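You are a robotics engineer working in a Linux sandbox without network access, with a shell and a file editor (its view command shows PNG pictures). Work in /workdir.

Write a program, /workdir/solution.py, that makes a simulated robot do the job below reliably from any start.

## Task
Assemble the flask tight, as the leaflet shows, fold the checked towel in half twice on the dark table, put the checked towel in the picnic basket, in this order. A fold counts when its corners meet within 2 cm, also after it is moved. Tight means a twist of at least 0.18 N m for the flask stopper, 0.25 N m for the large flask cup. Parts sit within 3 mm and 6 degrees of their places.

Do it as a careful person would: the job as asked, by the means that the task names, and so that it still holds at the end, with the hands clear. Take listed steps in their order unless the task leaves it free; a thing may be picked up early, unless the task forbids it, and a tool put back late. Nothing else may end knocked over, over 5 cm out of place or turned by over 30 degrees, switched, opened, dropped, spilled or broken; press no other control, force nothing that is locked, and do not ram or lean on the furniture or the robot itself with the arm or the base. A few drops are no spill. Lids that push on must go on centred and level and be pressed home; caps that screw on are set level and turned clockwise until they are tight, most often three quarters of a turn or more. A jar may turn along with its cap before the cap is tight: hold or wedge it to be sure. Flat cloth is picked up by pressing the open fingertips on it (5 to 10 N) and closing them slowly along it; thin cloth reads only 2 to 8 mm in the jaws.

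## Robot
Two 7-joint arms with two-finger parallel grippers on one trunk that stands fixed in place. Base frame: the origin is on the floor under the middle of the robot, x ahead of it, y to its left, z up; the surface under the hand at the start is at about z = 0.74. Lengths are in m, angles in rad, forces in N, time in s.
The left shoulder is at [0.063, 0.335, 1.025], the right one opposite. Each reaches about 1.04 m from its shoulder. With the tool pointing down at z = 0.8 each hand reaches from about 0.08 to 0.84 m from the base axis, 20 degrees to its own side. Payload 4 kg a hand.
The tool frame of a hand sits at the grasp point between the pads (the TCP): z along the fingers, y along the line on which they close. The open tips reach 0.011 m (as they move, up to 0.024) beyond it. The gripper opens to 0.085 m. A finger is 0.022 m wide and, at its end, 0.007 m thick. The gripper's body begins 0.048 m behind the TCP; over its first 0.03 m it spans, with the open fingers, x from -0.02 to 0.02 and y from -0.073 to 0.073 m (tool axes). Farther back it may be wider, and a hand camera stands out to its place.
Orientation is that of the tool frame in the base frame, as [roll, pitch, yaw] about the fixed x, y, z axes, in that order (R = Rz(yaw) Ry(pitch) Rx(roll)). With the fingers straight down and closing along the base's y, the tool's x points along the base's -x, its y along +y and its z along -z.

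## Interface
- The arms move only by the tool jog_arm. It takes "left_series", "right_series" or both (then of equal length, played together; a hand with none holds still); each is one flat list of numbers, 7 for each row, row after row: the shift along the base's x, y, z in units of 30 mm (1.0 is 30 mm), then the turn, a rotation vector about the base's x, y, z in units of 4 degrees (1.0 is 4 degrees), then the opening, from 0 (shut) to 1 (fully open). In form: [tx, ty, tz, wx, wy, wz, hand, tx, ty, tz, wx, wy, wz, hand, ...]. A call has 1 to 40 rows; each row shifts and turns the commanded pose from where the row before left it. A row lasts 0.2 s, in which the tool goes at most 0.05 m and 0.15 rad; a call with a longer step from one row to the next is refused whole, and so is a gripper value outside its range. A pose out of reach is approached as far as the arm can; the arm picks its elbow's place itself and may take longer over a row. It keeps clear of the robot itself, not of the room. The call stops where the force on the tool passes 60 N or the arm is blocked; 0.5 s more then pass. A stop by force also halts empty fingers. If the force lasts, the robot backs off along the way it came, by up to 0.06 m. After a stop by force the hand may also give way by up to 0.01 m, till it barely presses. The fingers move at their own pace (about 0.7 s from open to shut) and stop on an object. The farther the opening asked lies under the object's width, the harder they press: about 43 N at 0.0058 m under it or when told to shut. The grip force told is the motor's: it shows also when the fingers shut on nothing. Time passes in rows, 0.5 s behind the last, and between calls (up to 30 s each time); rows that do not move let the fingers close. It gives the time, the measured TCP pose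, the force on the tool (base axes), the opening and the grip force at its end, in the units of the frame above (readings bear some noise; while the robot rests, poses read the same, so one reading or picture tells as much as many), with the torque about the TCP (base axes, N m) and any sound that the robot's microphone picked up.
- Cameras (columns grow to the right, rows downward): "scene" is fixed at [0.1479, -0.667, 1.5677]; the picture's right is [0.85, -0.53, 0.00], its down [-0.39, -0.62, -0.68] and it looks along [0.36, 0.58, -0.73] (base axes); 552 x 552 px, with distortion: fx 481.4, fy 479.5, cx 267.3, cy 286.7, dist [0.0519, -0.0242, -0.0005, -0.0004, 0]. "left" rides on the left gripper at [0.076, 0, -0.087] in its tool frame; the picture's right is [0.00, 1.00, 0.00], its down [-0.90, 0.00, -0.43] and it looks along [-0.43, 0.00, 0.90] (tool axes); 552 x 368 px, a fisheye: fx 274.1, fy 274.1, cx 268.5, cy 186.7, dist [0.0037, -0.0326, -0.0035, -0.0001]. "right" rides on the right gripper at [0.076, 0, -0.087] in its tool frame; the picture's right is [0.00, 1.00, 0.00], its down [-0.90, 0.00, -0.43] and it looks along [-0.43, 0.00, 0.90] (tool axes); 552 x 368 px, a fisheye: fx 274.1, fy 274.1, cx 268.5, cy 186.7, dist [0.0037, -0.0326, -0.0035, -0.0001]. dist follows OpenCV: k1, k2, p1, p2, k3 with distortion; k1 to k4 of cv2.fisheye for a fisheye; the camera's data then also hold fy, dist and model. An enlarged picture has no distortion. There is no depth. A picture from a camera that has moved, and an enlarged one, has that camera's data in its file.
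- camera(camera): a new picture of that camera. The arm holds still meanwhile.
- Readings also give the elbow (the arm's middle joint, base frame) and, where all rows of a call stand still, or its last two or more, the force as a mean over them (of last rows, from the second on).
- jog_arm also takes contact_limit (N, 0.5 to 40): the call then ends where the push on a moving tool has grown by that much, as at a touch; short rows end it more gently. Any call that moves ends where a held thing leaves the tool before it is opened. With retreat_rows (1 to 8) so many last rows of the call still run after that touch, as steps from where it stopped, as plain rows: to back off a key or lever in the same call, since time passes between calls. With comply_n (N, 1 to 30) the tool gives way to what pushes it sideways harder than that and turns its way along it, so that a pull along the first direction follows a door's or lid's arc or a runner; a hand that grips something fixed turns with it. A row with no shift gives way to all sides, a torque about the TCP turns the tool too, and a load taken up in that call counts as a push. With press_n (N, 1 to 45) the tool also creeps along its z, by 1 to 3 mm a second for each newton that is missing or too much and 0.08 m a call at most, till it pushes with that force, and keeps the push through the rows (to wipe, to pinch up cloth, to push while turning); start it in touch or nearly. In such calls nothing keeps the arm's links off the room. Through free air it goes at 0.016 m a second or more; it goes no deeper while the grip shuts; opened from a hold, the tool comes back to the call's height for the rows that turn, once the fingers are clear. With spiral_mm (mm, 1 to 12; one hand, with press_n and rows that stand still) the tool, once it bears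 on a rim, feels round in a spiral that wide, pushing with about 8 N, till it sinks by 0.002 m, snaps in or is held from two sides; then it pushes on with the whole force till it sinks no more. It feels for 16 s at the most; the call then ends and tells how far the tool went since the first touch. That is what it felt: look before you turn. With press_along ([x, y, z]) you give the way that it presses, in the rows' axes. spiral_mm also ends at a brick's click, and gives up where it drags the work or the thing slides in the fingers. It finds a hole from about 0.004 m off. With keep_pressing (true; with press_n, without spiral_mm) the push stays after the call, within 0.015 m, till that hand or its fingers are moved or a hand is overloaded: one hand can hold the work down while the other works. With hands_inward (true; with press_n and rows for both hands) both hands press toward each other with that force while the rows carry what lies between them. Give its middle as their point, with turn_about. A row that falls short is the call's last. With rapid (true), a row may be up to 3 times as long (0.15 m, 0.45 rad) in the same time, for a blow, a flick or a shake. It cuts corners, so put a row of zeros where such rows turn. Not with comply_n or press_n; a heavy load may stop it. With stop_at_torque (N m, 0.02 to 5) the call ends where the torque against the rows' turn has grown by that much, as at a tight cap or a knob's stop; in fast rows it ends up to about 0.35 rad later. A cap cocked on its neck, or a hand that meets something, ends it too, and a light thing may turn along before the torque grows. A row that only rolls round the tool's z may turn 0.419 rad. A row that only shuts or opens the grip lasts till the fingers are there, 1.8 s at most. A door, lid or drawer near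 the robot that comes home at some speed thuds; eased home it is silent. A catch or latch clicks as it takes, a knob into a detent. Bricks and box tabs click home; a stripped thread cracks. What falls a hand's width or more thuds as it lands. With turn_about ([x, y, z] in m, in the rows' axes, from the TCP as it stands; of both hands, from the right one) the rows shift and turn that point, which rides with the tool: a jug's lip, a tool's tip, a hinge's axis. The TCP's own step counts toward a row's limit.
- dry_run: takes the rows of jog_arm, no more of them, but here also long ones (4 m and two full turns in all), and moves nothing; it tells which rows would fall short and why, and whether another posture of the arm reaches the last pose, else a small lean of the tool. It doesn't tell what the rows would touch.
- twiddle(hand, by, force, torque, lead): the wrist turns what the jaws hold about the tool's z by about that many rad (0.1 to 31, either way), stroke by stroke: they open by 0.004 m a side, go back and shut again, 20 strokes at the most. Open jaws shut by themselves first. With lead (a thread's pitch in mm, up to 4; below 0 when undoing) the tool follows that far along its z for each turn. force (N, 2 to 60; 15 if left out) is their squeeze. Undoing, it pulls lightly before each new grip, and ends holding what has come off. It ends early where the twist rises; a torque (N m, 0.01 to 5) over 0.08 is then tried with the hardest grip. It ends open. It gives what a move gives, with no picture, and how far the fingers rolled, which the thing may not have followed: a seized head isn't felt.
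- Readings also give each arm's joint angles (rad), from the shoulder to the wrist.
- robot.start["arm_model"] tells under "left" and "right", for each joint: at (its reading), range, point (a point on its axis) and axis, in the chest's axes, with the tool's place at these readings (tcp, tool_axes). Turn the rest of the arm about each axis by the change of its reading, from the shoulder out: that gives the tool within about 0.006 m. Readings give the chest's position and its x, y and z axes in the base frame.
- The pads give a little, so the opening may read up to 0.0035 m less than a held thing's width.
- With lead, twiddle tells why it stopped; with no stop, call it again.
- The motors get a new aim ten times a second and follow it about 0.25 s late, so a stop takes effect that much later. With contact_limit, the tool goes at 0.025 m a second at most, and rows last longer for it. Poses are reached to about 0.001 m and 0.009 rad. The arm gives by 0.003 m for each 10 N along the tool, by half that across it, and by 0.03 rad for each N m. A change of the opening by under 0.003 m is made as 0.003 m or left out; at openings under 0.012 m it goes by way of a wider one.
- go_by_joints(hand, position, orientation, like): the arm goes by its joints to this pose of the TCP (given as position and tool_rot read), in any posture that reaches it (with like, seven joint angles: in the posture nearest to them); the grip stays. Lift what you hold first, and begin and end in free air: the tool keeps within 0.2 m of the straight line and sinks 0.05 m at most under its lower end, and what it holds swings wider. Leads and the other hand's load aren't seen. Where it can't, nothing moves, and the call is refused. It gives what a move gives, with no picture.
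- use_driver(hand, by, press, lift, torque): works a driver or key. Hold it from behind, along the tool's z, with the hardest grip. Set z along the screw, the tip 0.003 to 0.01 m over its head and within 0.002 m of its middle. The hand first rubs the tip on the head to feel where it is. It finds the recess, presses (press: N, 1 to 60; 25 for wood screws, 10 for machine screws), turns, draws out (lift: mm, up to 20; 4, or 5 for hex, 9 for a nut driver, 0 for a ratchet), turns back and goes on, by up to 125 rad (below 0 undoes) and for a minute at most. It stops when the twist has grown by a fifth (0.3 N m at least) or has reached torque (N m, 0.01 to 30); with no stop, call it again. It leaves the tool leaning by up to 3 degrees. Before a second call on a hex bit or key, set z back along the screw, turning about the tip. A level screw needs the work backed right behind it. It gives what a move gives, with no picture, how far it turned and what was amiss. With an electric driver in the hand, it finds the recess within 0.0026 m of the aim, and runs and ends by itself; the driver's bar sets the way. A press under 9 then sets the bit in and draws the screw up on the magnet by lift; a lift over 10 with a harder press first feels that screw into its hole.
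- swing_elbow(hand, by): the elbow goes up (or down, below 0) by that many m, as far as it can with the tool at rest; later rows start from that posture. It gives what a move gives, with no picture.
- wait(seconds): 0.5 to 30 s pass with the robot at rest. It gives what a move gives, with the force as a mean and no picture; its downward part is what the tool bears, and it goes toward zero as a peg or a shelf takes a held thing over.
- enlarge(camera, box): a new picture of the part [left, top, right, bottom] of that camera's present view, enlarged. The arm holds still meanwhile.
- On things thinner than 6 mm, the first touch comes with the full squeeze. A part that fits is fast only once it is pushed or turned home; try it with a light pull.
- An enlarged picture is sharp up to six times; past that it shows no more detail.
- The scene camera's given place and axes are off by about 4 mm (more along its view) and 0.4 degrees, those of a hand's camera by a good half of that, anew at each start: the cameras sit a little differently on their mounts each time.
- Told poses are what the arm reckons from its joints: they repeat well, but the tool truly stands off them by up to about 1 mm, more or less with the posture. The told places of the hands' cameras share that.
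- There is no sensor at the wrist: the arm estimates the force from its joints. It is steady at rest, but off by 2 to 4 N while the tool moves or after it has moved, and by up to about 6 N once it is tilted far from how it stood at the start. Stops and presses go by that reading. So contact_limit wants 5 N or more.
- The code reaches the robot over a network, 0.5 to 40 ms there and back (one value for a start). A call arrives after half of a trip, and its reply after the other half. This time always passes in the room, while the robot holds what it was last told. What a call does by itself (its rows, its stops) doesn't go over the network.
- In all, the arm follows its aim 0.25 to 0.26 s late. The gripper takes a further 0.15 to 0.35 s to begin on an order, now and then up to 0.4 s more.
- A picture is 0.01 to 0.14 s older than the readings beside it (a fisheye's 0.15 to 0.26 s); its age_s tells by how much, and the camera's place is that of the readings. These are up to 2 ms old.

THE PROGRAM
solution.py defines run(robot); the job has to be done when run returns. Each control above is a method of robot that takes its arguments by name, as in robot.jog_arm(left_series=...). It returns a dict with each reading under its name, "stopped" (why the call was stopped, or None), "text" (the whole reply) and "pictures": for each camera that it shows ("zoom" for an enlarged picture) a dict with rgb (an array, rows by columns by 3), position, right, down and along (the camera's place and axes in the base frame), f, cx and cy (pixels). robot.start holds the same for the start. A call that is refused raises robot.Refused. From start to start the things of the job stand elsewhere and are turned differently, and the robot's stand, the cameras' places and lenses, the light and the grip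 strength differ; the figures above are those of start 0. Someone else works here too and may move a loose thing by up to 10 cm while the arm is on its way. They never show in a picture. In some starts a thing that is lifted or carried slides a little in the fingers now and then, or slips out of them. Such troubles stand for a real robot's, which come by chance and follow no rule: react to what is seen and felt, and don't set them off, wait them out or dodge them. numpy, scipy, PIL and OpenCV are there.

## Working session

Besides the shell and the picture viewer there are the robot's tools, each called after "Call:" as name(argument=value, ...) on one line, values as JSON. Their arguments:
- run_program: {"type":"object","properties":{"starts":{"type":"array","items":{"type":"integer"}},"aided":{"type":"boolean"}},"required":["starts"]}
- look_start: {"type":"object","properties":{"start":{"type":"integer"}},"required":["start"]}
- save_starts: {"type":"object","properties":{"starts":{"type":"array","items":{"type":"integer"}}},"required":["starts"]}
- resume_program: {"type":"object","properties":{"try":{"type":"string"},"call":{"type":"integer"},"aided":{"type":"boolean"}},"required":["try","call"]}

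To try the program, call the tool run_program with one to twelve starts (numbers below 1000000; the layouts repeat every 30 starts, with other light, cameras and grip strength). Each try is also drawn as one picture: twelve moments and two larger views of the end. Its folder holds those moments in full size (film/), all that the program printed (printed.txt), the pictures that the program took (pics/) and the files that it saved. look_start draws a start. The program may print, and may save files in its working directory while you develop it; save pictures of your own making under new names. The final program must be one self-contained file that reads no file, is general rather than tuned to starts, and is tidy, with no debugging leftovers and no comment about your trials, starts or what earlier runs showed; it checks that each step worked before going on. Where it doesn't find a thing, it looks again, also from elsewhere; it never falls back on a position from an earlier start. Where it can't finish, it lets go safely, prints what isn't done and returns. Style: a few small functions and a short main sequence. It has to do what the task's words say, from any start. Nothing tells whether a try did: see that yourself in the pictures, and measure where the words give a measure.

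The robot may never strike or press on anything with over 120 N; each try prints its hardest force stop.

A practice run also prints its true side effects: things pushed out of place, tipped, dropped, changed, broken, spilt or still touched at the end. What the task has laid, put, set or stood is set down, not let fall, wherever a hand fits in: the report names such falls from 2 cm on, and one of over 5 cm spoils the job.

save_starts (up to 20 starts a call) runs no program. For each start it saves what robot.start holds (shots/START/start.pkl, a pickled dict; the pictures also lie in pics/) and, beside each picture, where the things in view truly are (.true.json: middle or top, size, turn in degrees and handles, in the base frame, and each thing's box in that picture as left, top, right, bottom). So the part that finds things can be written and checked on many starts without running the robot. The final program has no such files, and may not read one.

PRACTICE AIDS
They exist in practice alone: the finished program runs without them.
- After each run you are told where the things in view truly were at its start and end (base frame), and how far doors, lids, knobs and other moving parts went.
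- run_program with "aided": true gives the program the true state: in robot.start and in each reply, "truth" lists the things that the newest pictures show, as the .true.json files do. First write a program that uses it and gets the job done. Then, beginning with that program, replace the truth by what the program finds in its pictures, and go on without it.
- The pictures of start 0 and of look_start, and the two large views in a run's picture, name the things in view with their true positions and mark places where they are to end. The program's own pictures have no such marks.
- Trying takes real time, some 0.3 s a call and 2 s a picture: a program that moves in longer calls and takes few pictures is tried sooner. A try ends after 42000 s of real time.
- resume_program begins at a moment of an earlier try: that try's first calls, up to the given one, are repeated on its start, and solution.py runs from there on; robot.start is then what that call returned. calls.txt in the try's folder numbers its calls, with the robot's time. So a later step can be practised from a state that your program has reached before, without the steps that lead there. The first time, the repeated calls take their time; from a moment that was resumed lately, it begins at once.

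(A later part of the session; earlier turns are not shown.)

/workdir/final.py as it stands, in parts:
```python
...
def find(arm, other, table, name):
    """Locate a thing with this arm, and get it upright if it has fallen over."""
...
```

Call:
resume_program(try="097_start261", call=53)

```text
start 261: the program ran to its end; ended at 80 s after 1 calls; force stops 0; side effects: flask body is still touched; picture: runs/099_start261/film.png
truly, at the start (base frame, m): tea flask middle [0.706, -0.241, 0.821], turned 68.0 degrees; cork sleeve middle [0.659, -0.045, 0.77], turned 108.0 degrees; grip band middle [0.606, -0.37, 0.749], turned 127.0 degrees; shoulder ring middle [0.545, -0.215, 0.745], turned -152.0 degrees; leaf infuser middle [0.581, 0.064, 0.765], turned -137.0 degrees; stopper seal middle [0.597, -0.137, 0.746], turned -46.0 degrees; small flask cup middle [0.422, 0.036, 0.764], turned -177.0 degrees; flask stopper middle [0.462, -0.341, 0.751], turned 5.0 degrees; large flask cup middle [0.491, -0.037, 0.771], turned 13.0 degrees; checked towel middle [0.465, -0.547, 0.763], its own corners [[0.482, -0.486, 0.741], [0.564, -0.601, 0.792], [0.47, -0.572, 0.803], [0.427, -0.438, 0.741]], 25% lying open; dark table top [0.58, 0.01, 0.74], turned -90.0 degrees; picnic basket top [0.528, -0.856, 0.745], turned -90.0 degrees; flask leaflet middle [0.759, -0.511, 0.883], turned -90.0 degrees; red airlock middle [0.63, 0.143, 0.778], turned -90.0 degrees
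truly, at the end (base frame, m): tea flask middle [0.706, -0.24, 0.821], turned 68.0 degrees; cork sleeve middle [0.659, -0.045, 0.77], turned 108.0 degrees; grip band middle [0.606, -0.37, 0.749], turned 127.0 degrees; shoulder ring middle [0.545, -0.215, 0.745], turned -152.0 degrees; leaf infuser middle [0.581, 0.064, 0.765], turned -137.0 degrees; stopper seal middle [0.597, -0.137, 0.746], turned -46.0 degrees; small flask cup middle [0.422, 0.036, 0.764], turned -177.0 degrees; flask stopper middle [0.462, -0.341, 0.751], turned 5.0 degrees; large flask cup middle [0.491, -0.037, 0.771], turned 13.0 degrees; checked towel middle [0.465, -0.547, 0.763], its own corners [[0.482, -0.486, 0.741], [0.564, -0.601, 0.792], [0.47, -0.572, 0.803], [0.427, -0.438, 0.741]], 25% lying open; dark table top [0.58, 0.01, 0.74], turned -90.0 degrees; picnic basket top [0.528, -0.856, 0.745], turned -90.0 degrees; flask leaflet middle [0.759, -0.511, 0.883], turned -90.0 degrees; bottle stand middle [0.52, 0.54, 0.755], turned -90.0 degrees; blue vented lid middle [0.415, 0.34, 0.75], turned -90.0 degrees; airlock bell middle [0.51, 0.34, 0.755], turned -90.0 degrees
None
clock: 80.3
right_position: [0.705, -0.2381, 0.8951]
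right_tool_rot: [-3.138, 0.005, 1.499]
right_ft_force: [1.1, -0.5, -0.1]
right_mean force: [1.5, -0.06, -0.31]
right_ft_torque: [0.17, 0.11, -0.02]
right_opening: 0.0464
right_finger_force: 26.1
right_joint angles: [-0.047, 1.026, -0.593, 0.794, 0.508, 1.435, 1.133]
right_elbow: [0.4169, -0.354, 1.246]
right joints allow a turn about the tool's z of: [4.538, -2.094]
chest position: [0.0001, -0.0, 1.0249]
chest axes: [[1.0, 0.0, 0.0], [0.0, 1.0, 0.0], [0.0, 0.0, 1.0]]
```

```bash
cd /workdir && cp final.py solution.py && cmp solution.py /tmp/final_097.py && echo restored; ls runs/099*/pics | tail -3
```

```text
restored
065_zoom.json
065_zoom.png
```

```bash
cd /workdir && cat > solution.py <<'E'
def run(robot):
    print(robot.start["stopped"])
    print("\n".join(l for l in robot.start["text"].splitlines() if not l.startswith("left")))
E
```

```text
(no output)
```

Call:
resume_program(try="097_start261", call=54)

```text
start 261: the program ran to its end; ended at 84 s after 0 calls; force stops 0; side effects: flask body is still touched; picture: runs/100_start261/film.png
truly, at the start (base frame, m): tea flask middle [0.706, -0.241, 0.821], turned 68.0 degrees; cork sleeve middle [0.659, -0.045, 0.77], turned 108.0 degrees; grip band middle [0.606, -0.37, 0.749], turned 127.0 degrees; shoulder ring middle [0.545, -0.215, 0.745], turned -152.0 degrees; leaf infuser middle [0.581, 0.064, 0.765], turned -137.0 degrees; stopper seal middle [0.597, -0.137, 0.746], turned -46.0 degrees; small flask cup middle [0.422, 0.036, 0.764], turned -177.0 degrees; flask stopper middle [0.462, -0.341, 0.751], turned 5.0 degrees; large flask cup middle [0.491, -0.037, 0.771], turned 13.0 degrees; checked towel middle [0.465, -0.547, 0.763], its own corners [[0.482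, -0.486, 0.741], [0.564, -0.601, 0.792], [0.47, -0.572, 0.803], [0.427, -0.438, 0.741]], 25% lying open; dark table top [0.58, 0.01, 0.74], turned -90.0 degrees; picnic basket top [0.528, -0.856, 0.745], turned -90.0 degrees; flask leaflet middle [0.759, -0.511, 0.883], turned -90.0 degrees; red airlock middle [0.63, 0.143, 0.778], turned -90.0 degrees
truly, at the end (base frame, m): tea flask middle [0.534, -0.305, 0.846], turned -16.0 degrees; cork sleeve middle [0.659, -0.045, 0.77], turned 108.0 degrees; grip band middle [0.606, -0.37, 0.749], turned 127.0 degrees; shoulder ring middle [0.545, -0.215, 0.745], turned -152.0 degrees; leaf infuser middle [0.581, 0.064, 0.765], turned -137.0 degrees; stopper seal middle [0.597, -0.137, 0.746], turned -46.0 degrees; small flask cup middle [0.422, 0.036, 0.764], turned -177.0 degrees; flask stopper middle [0.462, -0.341, 0.751], turned 5.0 degrees; large flask cup middle [0.491, -0.037, 0.771], turned 13.0 degrees; checked towel middle [0.465, -0.547, 0.763], its own corners [[0.482, -0.486, 0.741], [0.564, -0.601, 0.792], [0.47, -0.572, 0.803], [0.427, -0.438, 0.741]], 25% lying open; dark table top [0.58, 0.01, 0.74], turned -90.0 degrees; picnic basket top [0.528, -0.856, 0.745], turned -90.0 degrees; flask leaflet middle [0.759, -0.511, 0.883], turned -90.0 degrees; bottle stand middle [0.52, 0.54, 0.755], turned -90.0 degrees; blue vented lid middle [0.415, 0.34, 0.75], turned -90.0 degrees; airlock bell middle [0.51, 0.34, 0.755], turned -90.0 degrees
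None
clock: 84.1
right_position: [0.535, -0.3052, 0.9207]
right_tool_rot: [-3.135, 0.007, 0.0]
right_ft_force: [1.1, -2.2, -2.7]
right_ft_torque: [0.51, 0.19, 0.01]
right_opening: 0.0461
right_finger_force: 24.6
right_joint angles: [-0.204, 0.552, -0.387, 1.581, 0.22, 1.058, -0.241]
right_elbow: [0.273, -0.38, 1.384]
right joints allow a turn about the tool's z of: [4.014, -4.014]
chest position: [0.0001, -0.0, 1.0249]
chest axes: [[1.0, 0.0, 0.0], [0.0, 1.0, 0.0], [0.0, 0.0, 1.0]]
```

```bash
cd /workdir && cp final.py solution.py && cmp solution.py /tmp/final_097.py && cmp solution.py runs/097_start267/solution.py && echo restored; for d in runs/097_*; do echo "== $d $(tail -n1 $d/calls.txt)"; sort $d/printed.txt | uniq -c | cut -c1-150; done; sed -n '1,19p;1995,2012p;2170,2234p' solution.py; grep -nE "#.*\b(start [0-9]|trial|run [0-9]|earlier run|tuned|debug)" solution.py
```

```text
restored
== runs/097_start222 786 1545.2 s jog_arm
      1 the fingers missed the cork sleeve; trying again
      1 the towel does not lie well folded in the basket; beginning the towel anew
== runs/097_start242 550 1044.6 s jog_arm
== runs/097_start243 840 1596.1 s jog_arm
      1 the fingers missed the small flask cup; trying again
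      1 the left arm was stopped on its way; trying again
      1 the towel does not lie well folded in the basket; beginning the towel anew
== runs/097_start245 1158 2512.5 s jog_arm
      1 the fingers did not get the towel; trying again
      1 the fingers missed the stopper seal; trying again
      2 the hands were stopped on their way to the towel; trying again
      1 the towel did not follow both hands; trying again
      1 the towel does not lie well folded in the basket; beginning the towel anew
== runs/097_start248 2426 6049.7 s jog_arm
      1 Not done: fold the towel, put it in the basket (the towel kept coming out askew).
      3 the fingers did not get the towel; trying again
      6 the hands were stopped on their way to the towel; trying again
      1 the jaws did not get the towel's four layers; beginning the towel anew
      1 the left arm was stopped on its way; trying again
      1 the right arm was stopped on its way; beginning the towel anew
      2 the towel did not follow both hands; trying again
      2 the towel would not lie flat; beginning the towel anew
== runs/097_start250 2913 6007.5 s jog_arm
      1 Not done: fold the towel, put it in the basket (the towel kept coming out askew).
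      1 the corners of the second fold don't meet; beginning the towel anew
      1 the towel does not lie well folded in the basket; beginning the towel anew
      3 the towel would not lie flat; beginning the towel anew
== runs/097_start253 674 1231.8 s jog_arm
      2 the left arm was stopped on its way; trying again
      1 the towel did not follow both hands; trying again
== runs/097_start256 760 1418.8 s jog_arm
      1 the fingers missed the small flask cup; trying again
      2 the left arm was stopped on its way; trying again
      2 the small flask cup got away; trying again
== runs/097_start258 2611 6055.9 s jog_arm
      1 Not done: fold the towel, put it in the basket (the towel kept coming out askew).
      3 the corners of the second fold don't meet; beginning the towel anew
      2 the towel does not lie well folded in the basket; beginning the towel anew
== runs/097_start261 71 104.9 s jog_arm
      1 Not done: assemble the flask, fold the towel, put it in the basket (the tea flask lies where no hand can take it).
      1 the right arm was stopped on its way; trying again
== runs/097_start265 1525 3122.2 s jog_arm
      1 the left arm was stopped on its way; trying again
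      4 the towel does not lie well folded in the basket; beginning the towel anew
== runs/097_start267 801 1529.1 s jog_arm
      1 the towel does not lie well folded in the basket; beginning the towel anew
"""Assemble the tea flask, fold the checked towel twice and lay it in the picnic basket."""
from collections import namedtuple
from contextlib import suppress

import cv2
import numpy as np
from scipy import ndimage, optimize
from scipy.spatial.transform import Rotation

TABLE = 0.74                                # height of the table top
STAND = 0.16                                # how far the robot's own stand reaches ahead
JAWS = 0.085                                # widest opening
LENS = np.array([0.076, 0.0, -0.087])       # hand camera in the tool frame
PALM = 0.047                                # from the TCP back to the gripper's body
UPPER, FORE = 0.421, 0.314                  # lengths of upper arm and forearm
UP = np.array([0.0, 0.0, 1.0])
FLIP = np.diag([1.0, -1.0, -1.0])


def fits(outline, size, slack):
    """Whether the towel is a rectangle of this depth and width, with nothing sticking out by more than the slack."""
    excess = outline.size - size
    return np.all((excess > -0.012) & (excess < slack)) and outline.area > 0.94 * np.prod(size)


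def folded_well(arm, table, outline, end, side):
    """Whether the corners meet in the given corner of the outline; as time goes by, less margin is asked for."""
    limit = 0.0195 + 0.003 * arm.clock / PATIENCE
    return fits(outline, (LONG / 2, SHORT / 2), 0.018) and corner_gap(arm, table, outline, end, side) < limit


def fold_twice(arms, table, zone, dice):
    """Spread the towel out and fold it in half both ways; returns its outline then."""
    fold_lengthwise(arms, table, zone, spread_out(arms, table, zone, dice))
    outline = see_towel(arms, table, zone)
    if not fits(outline, (SHORT / 2, LONG), (0.011, 0.022)):
        raise Mishap("the first fold came out askew")
    flask = table.things[FLASK.name]
    if flask.tilt != 0 or distance(flask.xy) < 0.22:
        spots = table.spots(FLASK.name, flask.xy, 0)
        spots = spots[spots[:, 1] > zone.y]
        move(arms, table, FLASK.name, spots[np.argsort(-distance(spots), kind="stable")])
    table.things[FLASK.name] = Thing(table.things[FLASK.name].xy, FLASK._replace(radius=0.05, height=0.23))


def make_room(arms, flask):
    """Survey the table anew and clear a zone on it for the towel; returns (table, zone)."""
    for _ in range(3):
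        views = survey(arms)
        table, basket = Table(views), find_basket(views)
        if basket:
            table.parts[FLASK.name], table.things[FLASK.name] = flask.part, flask
            table.wipe(flask.xy, FLASK.radius)
            zone = towel_zone(table, basket)
            rest_both(arms, table)
            persist(arms, table, park_flask, zone)
            rest_both(arms, table)
            with suppress(Mishap):
                calibrate_on_basket(arms, table, zone)
            rest_both(arms, table)
            return table, zone
    raise Failure("the basket is nowhere to be seen")


def fold_and_pack(arms, table, zone):
    """Fold the towel and lay it in the basket, beginning anew whenever a check fails."""
    dice = np.random.default_rng(0)
    for attempt in range(20):
        check_time(arms)
        try:
            if attempt:
                fetch(arms, table, zone)
            pack(arms, table, zone, fold_twice(arms, table, zone, dice))
            return rest_both(arms, table)
        except Mishap as mishap:
            print(f"{mishap}; beginning the towel anew")
    raise Failure("no try at the towel worked")


def hands_off(arms):
    """Lower what a hand still holds till it touches something, let go, and draw the hand back."""
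    for arm in arms:
        arm.resync()
        if arm.width == 0:
            arm.go(at(arm.aim, min(arm.aim[2] - TABLE, 0.03)), contact_limit=6)
        arm.grip(JAWS)
        arm.go(arm.aim - 0.1 * arm.axes[:, 2])


def run(robot):
    readings = dict(robot.start)
    arms = Arm(robot, "left", readings), Arm(robot, "right", readings)
    to_do = "assemble the flask, fold the towel, put it in the basket"
    try:
        get_ready(arms)
        flask = assemble(arms)
        to_do = "fold the towel, put it in the basket"
        fold_and_pack(arms, *make_room(arms, flask))
    except Failure as failure:
        with suppress(Mishap):
            hands_off(arms)
        print(f"Not done: {to_do} ({failure}).")
```

```bash
cd /workdir && cat > /tmp/drops.py <<'E'
import glob, os, re
from PIL import Image, ImageDraw
rows=[]
for s in (222,242,243,245,248,250,253,256,258,265,267):
    d=f'runs/097_start{s}'
    calls=[l.split() for l in open(d+'/calls.txt')]
    pics=sorted(glob.glob(d+'/pics/*.png'), key=lambda p:int(os.path.basename(p).split('_')[0]))
    kinds=''.join({'zoom':'z','left':'L','right':'R','scene':'s'}[os.path.basename(p).split('_')[1][:-4]] for p in pics)
    seq=''.join({'camera':'C','enlarge':'z','twiddle':'T'}.get(c[3],'') for c in calls)
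    print(s,len(pics),'calls:',seq[:seq.rfind('T')+1])
    print('    pics :',kinds[:130])
E
python3 /tmp/drops.py; ls runs/097_start253/pics | head -30 | tr '\n' ' '; sed -n '1091,1270p' solution.py
```

```text
222 212 calls: CCCCCCCCCCCCCCCCCCCCCCCCCCzzzzzzCCCzzzzzzzzzzzzzzzzzzzzzzzzzzzzTTzzzzzzzzTT
    pics : sLRLRLRLRLRLRLRLRLRLRLRLRLRLRzzzzzzLLLzzzzzzzzzzzzzzzzzzzzzzzzzzzzzzzzzzzzzLRLRLRLRLRLRLRLRLRLRLRLRzzzzzLRLRLRLRLRLRzLRLRzzzzLRLRz
242 144 calls: CCCCCCCCCCCCCCCCCCCCCCCCCCzzzzzzzzzzzzzzzzzzzzzzzzzzzzzTTzzzzzzzzTT
    pics : sLRLRLRLRLRLRLRLRLRLRLRLRLRLRzzzzzzzzzzzzzzzzzzzzzzzzzzzzzzzzzzzzzzLRLRLRLRLRLRLRLRLRLRLRLRzzzzzzLRLRLRLRLRLRzzzzLRLRzzLRLRLRLRzzz
243 221 calls: CCCCCCCCCCCCCCCCCCCCCCCCCCzzzzzzzzzzzzzzzzzzzzzzzzzzzzTTzCCCzzzzzzzzCCCzzCCCzzCCCzzzzzzTT
    pics : sLRLRLRLRLRLRLRLRLRLRLRLRLRLRzzzzzzzzzzzzzzzzzzzzzzzzzzzzzLLLzzzzzzzzLLLzzLLLzzLLLzzzzzzzLRLRLRLRLRLRLRLRLRLRLRLRzzzzzzLRLRLRLRLRL
245 276 calls: CCCCCCCCCCCCCCCCCCCCCCCCCCzzzzzzzzzzzzzzzzzzzzzCCCzzzzzzzzzzTTzzzzzzzzTT
    pics : sLRLRLRLRLRLRLRLRLRLRLRLRLRLRzzzzzzzzzzzzzzzzzzzzzLLLzzzzzzzzzzzzzzzzzzzLRLRLRLRLRLRLRLRLRLRLRLRzzzzzzLRLRLRLRLRLRLRLRLRLRLRLRLRLR
248 483 calls: CCCCCCCCCCCCCCCCCCCCCCCCCCzzzzzzzzzzzzzzzCCCzzzzzzzzzzzzzzzzzzTTzzzzzzzzTT
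    pics : sLRLRLRLRLRLRLRLRLRLRLRLRLRLRzzzzzzzzzzzzzzzLLLzzzzzzzzzzzzzzzzzzzzzzzzzzzLRLRLRLRLRLRLRLRLRLRLRLRzzzzzzLRLRLRLRLRLRLRLRLRLRLRLRLR
250 636 calls: CCCCCCCCCCCCCCCCCCCCCCCCCCzzzzzzzzzzzzzzzzzzzzzzzzzzzzzTTzzzzzzzzTT
    pics : sLRLRLRLRLRLRLRLRLRLRLRLRLRLRzzzzzzzzzzzzzzzzzzzzzzzzzzzzzzzzzzzzzzLRLRLRLRLRLRLRLRLRLRLRLRzzzzzzLRLRLRLRLRLRLRLRLRLRLRLRzzLRLRzzz
253 173 calls: CCCCCCCCCCCCCCCCCCCCCCCCCCzzzzzzzzzzzzzzzzzzzCCCzzCCCzzzzzzzzzzzzzzTTzzzzzzzzTT
    pics : sLRLRLRLRLRLRLRLRLRLRLRLRLRLRzzzzzzzzzzzzzzzzzzzLLLzzLLLzzzzzzzzzzzzzzzzzzzzzzzLRLRLRLRLRLRLRLRLRLRLRLRzLLLzzzzzzzLRLRLRLRLRLRLRLR
256 197 calls: CCCCCCCCCCCCCCCCCCCCCCCCCCzzzzzzzzzzzzzzzzzzzzzzzzzzzzTTzzCCCzzCCCzzzzzzCCCzzCCCzzCCCzzCCCzzCCCzzzzzzzCCCzzzzTT
    pics : sLRLRLRLRLRLRLRLRLRLRLRLRLRLRzzzzzzzzzzzzzzzzzzzzzzzzzzzzzzLLLzzLLLzzzzzzLLLzzLLLzzLLLzzLLLzzLLLzzzzzzzLLLzzzzzLRLRLRLRLRLRLRLRLRL
258 559 calls: CCCCCCCCCCCCCCCCCCCCCCCCCCzzzzzzzzzzzzzzzzzzzzzzzzzzzzzTTzzzzzzzzTT
    pics : sLRLRLRLRLRLRLRLRLRLRLRLRLRLRzzzzzzzzzzzzzzzzzzzzzzzzzzzzzzzzzzzzzzLRLRLRLRLRLRLRLRLRLRLRLRzzzzzzLRLRLRLRLRLRLRLRLRLRLRLRLRLRLRLRL
265 387 calls: CCCCCCCCCCCCCCCCCCCCCCCCCCzzzzzzzzzzzzzzzzzzzzzzzzzzzzzTTzzCCCzzCCCzzCCCzzzzzzzzzzTT
    pics : sLRLRLRLRLRLRLRLRLRLRLRLRLRLRzzzzzzzzzzzzzzzzzzzzzzzzzzzzzzzLLLzzLLLzzLLLzzzzzzzzzzzLRLRLRLRLRLRLRLRLRLRLRLRzzzzzzLRLRLRLRLRLRLRLR
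267 221 calls: CCCCCCCCCCCCCCCCCCCCCCCCCCzCCCzzzCCCCCCCCzzzzzzzzzzzzzzzzzzzzzzzzzzzzzTTzzzzzzzzzTT
    pics : sLRLRLRLRLRLRLRLRLRLRLRLRLRLRzLLLzzzLLLLLLLLzzzzzzzzzzzzzzzzzzzzzzzzzzzzzzzzzzzzzzzLRLRLRLRLRLRLRLRLRLRLRLRzzzzzLRLRLRLRLRLRLRLRLR
000_left.json 000_left.png 000_right.json 000_right.png 000_scene.json 000_scene.png 001_left.json 001_left.png 002_right.json 002_right.png 009_left.json 009_left.png 010_right.json 010_right.png 013_left.json 013_left.png 014_right.json 014_right.png 016_left.json 016_left.png 017_right.json 017_right.png 019_left.json 019_left.png 020_right.json 020_right.png 023_left.json 023_left.png 024_right.json 024_right.png def in_hand(arm):
    """The edges on the load's top as the hand camera sees them, on a grid that is fixed in the hand."""
    part, hang = arm.load
    arm.go(pause=1)
    top, cells = (hang - part.height) * UP, Grid([-part.rim - 0.008] * 2, [part.rim + 0.008] * 2, 0.0003).xy
    camera = dict(arm.close_up(arm.position + arm.axes @ top, part.rim + 0.012), position=LENS, **arm.lens_axes)
    view = np.sqrt(sample(camera, top + cells @ np.eye(2, 3)))
    edges = np.sqrt(length(np.concatenate(np.gradient(cv2.GaussianBlur(view, (0, 0), 1.5), axis=(0, 1)), -1)))
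    return edges, length(cells)


def slip(part, before, after):
    """How far the load's top has shifted between two sights of it in the hand."""
    (first, radius), (second, _), inner = before, after, (slice(20, -20),) * 2
    rims = np.min([np.abs(radius - rim) for rim in rims_of(part)], 0) < 0.005
    match = cv2.matchTemplate(second, np.float32((first - first[rims].mean()) * rims)[inner], cv2.TM_CCORR)
    return 0.0003 * length(np.subtract(cv2.minMaxLoc(match)[3], 20))


def take(arms, table, part):
    """The builder takes a part with its fingers upright, once it stands where that can be done."""
    builder = arms[0]
    if grasp_attitude(builder, table, table.things[part.name]) is None:
        spots = table.spots(part.name, table.things[FLASK.name].xy, 0.12)
        move(arms, table, part.name, (xy for xy in spots if grasp_attitude(builder, table, Thing(xy, part)) is not None))
    thing = find(*arms, table, part.name)
    attitude = grasp_attitude(builder, table, thing)
    if attitude is None:
        raise Mishap(f"the {part.name} got out of reach")
    pick(builder, table, thing, attitude)


def lower_onto(arm, xy, depth):
    """Lower the TCP over the flask, feeling for the way in if need be; True if it bears at that height.
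    A thread may take hold somewhat higher."""
    for spiral, slack in ((0, 0.003), (3, 0.007 if arm.load.part.thread else 0.003)):
        if spiral:
            arm.go(pause=2, press_n=8, spiral_mm=spiral)
            xy = arm.position[:2]
        touched = not arm.go(at(xy, depth - 0.012), pause=1, contact_limit=7)
        if not holds(arm) or arm.position[2] - TABLE < depth + slack:
            return touched and holds(arm)
    return False


def retrieve(arm, xy, depth):
    """Feel down the flask for a load that slipped out over it, and take hold of it again; True if it was there."""
    part, felt = arm.load.part, False
    for height in np.arange(depth, max(arm.position[2] - TABLE, depth) + 0.001, 0.005)[::-1]:
        arm.grip(open_width(part))
        free = arm.go(at(xy, height), contact_limit=7)
        arm.grip(0)
        if felt or not free:
            break
        felt = holds(arm)
    if not holds(arm):
        arm.grip(open_width(part))
    return holds(arm)


def seat(arm, table, flask):
    """Lower the load to its place on the flask. The sleeve slides the last of its way by itself."""
    (part, hang), xy = arm.load, flask.xy
    over, attitude = flask.part.height + hang, np.array([bearing(xy - arm.shoulder[:2]), 0, 0])
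    depth = max(part.seat + part.thread + hang, flask.part.height - PALM)
    travel(arm, table, at(xy, over + 0.025), attitude)
    arm.settle(at(xy, over + 0.01), attitude)
    if holds(arm) and lower_onto(arm, xy, depth):
        if part is not SLEEVE:
            arm.go(pause=3, press_n=10)
    elif holds(arm) or retrieve(arm, xy, depth) or part is not SLEEVE:
        arm.go(at(arm.aim, over + 0.02), step=0.015)
        raise Mishap(f"the {part.name} did not go on")


def hold_flask(holder, table, xy):
    """Take the flask by its sleeve from the side and press it to the table; returns the way back."""
    def approach(turn):
        attitude = np.array([bearing(xy - holder.shoulder[:2]) + turn, 1.35, 0])
        back = -np.append(heading(attitude[0]), 0)
        return [(at(xy, height) + out * back, attitude) for out, height in ((0.2, 0.37), (0.1, 0.115), (0, 0.092))]

    ways = [way for way in map(approach, (0, 0.15, -0.15, 0.3, -0.3)) if all(holder.reaches(*pose) for pose in way)]
    ways.sort(key=lambda way: -min(hand_room(table, way, JAWS, but=[FLASK.name]), 0.015))
    holder.grip(JAWS)
    way = next((way for way in ways if holder.swing(*way[0])), None)
    if way is None:
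        raise Mishap("the second hand cannot reach the flask")
    holder.go(*way[1])
    holder.settle(*way[2])
    holder.grip(0)
    holder.go(pause=3, press_n=16, press_along=[0, 0, -1], keep_pressing=True)
    return way[::-1]


def release_flask(holder, way):
    holder.go(holder.position + 0.0003 * UP)
    holder.grip(JAWS)
    for pose in way[1:]:
        holder.go(*pose)
    holder.swing(*rest_pose(holder))


def tighten(arm, part):
    """Screw the held part down its whole thread; True once a further stroke meets the full twist at its start."""
    turned = 0
    for _ in range(4):
        reply = arm.call("twiddle", hand=arm.side, by=20, force=20, torque=TWISTS[part.name], lead=1000 * LEAD)
        arm.resync()
        arm.width = arm.opening
        turned += reply["fingers rolled"]
        if "twist at the wrist rose" in reply["text"] and reply["fingers rolled"] < 1:
            return turned > 0.7 * 2 * np.pi * part.thread / LEAD
    return False


def topped_with(part):
    """The flask once this part is on; till that is the large cup, it is taken by its own shoulder, above the ring."""
    top = part if part.seat + part.height > FLASK.height else FLASK
    height = top.seat + top.height
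    topped = top._replace(name=FLASK.name, radius=FLASK.radius, height=height)
    return topped if part is LARGE_CUP else topped._replace(waist=FLASK.waist, hold=height - RING.seat - RING.height - 0.002)


def mount(arms, table, part):
    """Take a part, seat it on the flask and, if it has a thread, tighten it."""
    builder, holder = arms
    if table.things[part.name].tilt != 0:
        find(*arms, table, part.name)
    set_up(arms, table, 0.06)
    take(arms, table, part)
    gripped, flask = in_hand(builder), find(*arms, table, FLASK.name)
    if not workable(arms, table, flask.xy):
        raise Mishap("the flask was shifted")
    if slip(part, gripped, in_hand(builder)) > 0.0015 or not holds(builder):
        raise Mishap(f"the {part.name} slid in the fingers")
    seat(builder, table, flask)
    way = hold_flask(holder, table, builder.position[:2]) if part.thread else None
    tight = not part.thread or tighten(builder, part)
    table.parts[FLASK.name] = topped = topped_with(part)
    let_go(builder)
    builder.go(at(builder.aim, topped.height + 0.04))
    table.things[FLASK.name] = Thing(builder.position[:2], topped)
    if way:
        release_flask(holder, way)
    if not tight:
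        raise Failure(f"the {part.name} did not get tight")


def assemble(arms):
    """Build the flask up from its parts, in the leaflet's order; returns it as it stands then."""
    views = survey(arms)
    table = Table(views)
    for part in (FLASK, *PARTS):
        places = candidates(part, views, lambda xy: table.holds(xy) & (table.apart(xy) > 0.035))
        table.things[part.name] = Thing(places[0] if places else np.array([table.front + 0.2, 0.2]), part)
        table.wipe(table.things[part.name].xy, part.radius)
    arms = share_roles(arms, table)
    persist(arms, table, set_up, 0.1)
    persist(arms, table, calibrate_on_flask)
    for part in PARTS:
        persist(arms, table, mount, part)
    flask = persist(arms, table, lambda arms, table: find(*arms, table, FLASK.name))
    rest_both(arms, table)
    return flask


# ---------------------------------------------------------------- seeing the towel

LONG, SHORT = 0.43, 0.313                   # the towel's sides
CHECK = 0.0391                              # the period of its checks
STRIPE = 0.008                              # from each of its middle lines to the middle of the next red stripe
PATCH = Grid([-0.024] * 2, [0.036] * 2, 0.0004).xy      # cells round one of its corners, counted along its sides

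# What the towel lies on. mix: of tones, in which it stands out from that; reach: cells within which its rim is sought.
Ground = namedtuple("Ground", "mix reach")
WOOD, WICKER = Ground((1, -0.5, -1.3), 20), Ground((1, 2, 1), 3)

# A stretch in which to look for the towel: its limits along x and its middle along y.
Zone = namedtuple("Zone", "near far y ground", defaults=[WOOD])
```

```bash
cd /workdir && cat > /tmp/drops2.py <<'E'
import glob, os, re
from PIL import Image, ImageDraw
runs=(222,243,245,248,253,256,265)
W=Image.new('RGB',(8*190,len(runs)*150))
for r,s in enumerate(runs):
    pics=sorted(glob.glob(f'runs/097_start{s}/pics/*.png'), key=lambda p:int(os.path.basename(p).split('_')[0]))
    kinds=''.join({'zoom':'z','left':'L','right':'R','scene':'s'}[os.path.basename(p).split('_')[1][:-4]] for p in pics)
    end=kinds.find('LRLR',35)
    for c,m in enumerate(re.finditer('LLLz',kinds[:end])):
        im=Image.open(pics[m.end()-1]).convert('RGB').resize((150,150))
        ImageDraw.Draw(im).text((2,2),f'{s} {os.path.basename(pics[m.end()-1])[:3]}',fill='yellow')
        W.paste(im,(c*190,r*150))
W.save('/tmp/drops.png')
E
python3 /tmp/drops2.py; cmp solution.py runs/097_start267/solution.py && echo final_in_place
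```

```text
final_in_place
```

View /tmp/drops.png

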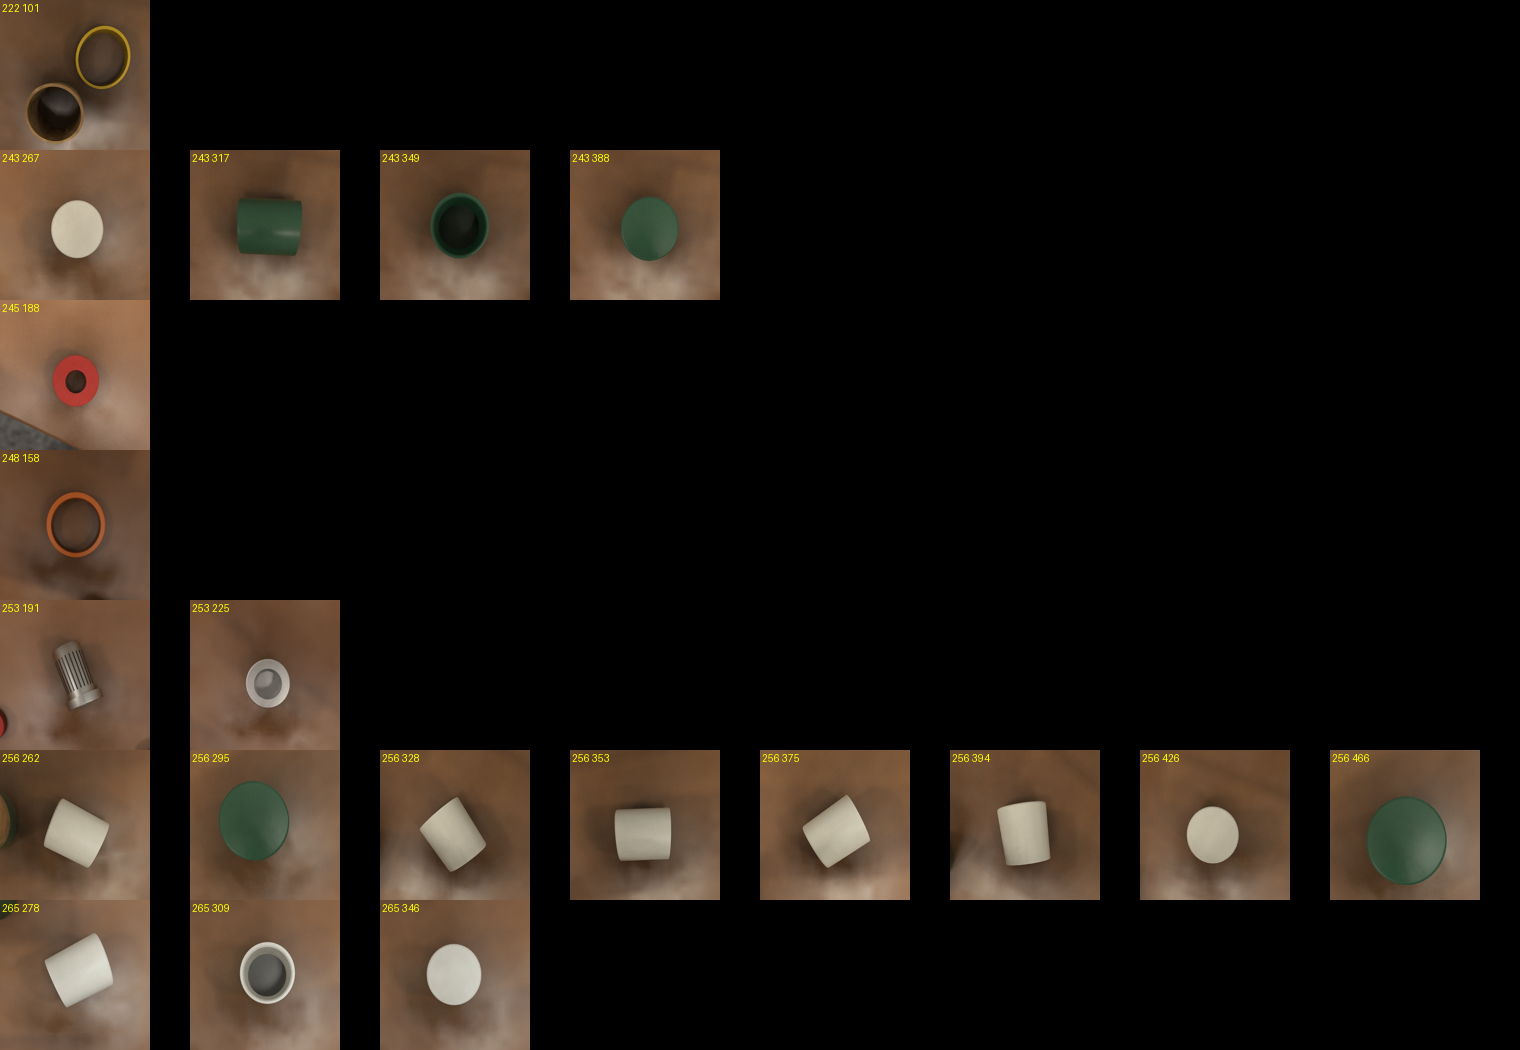

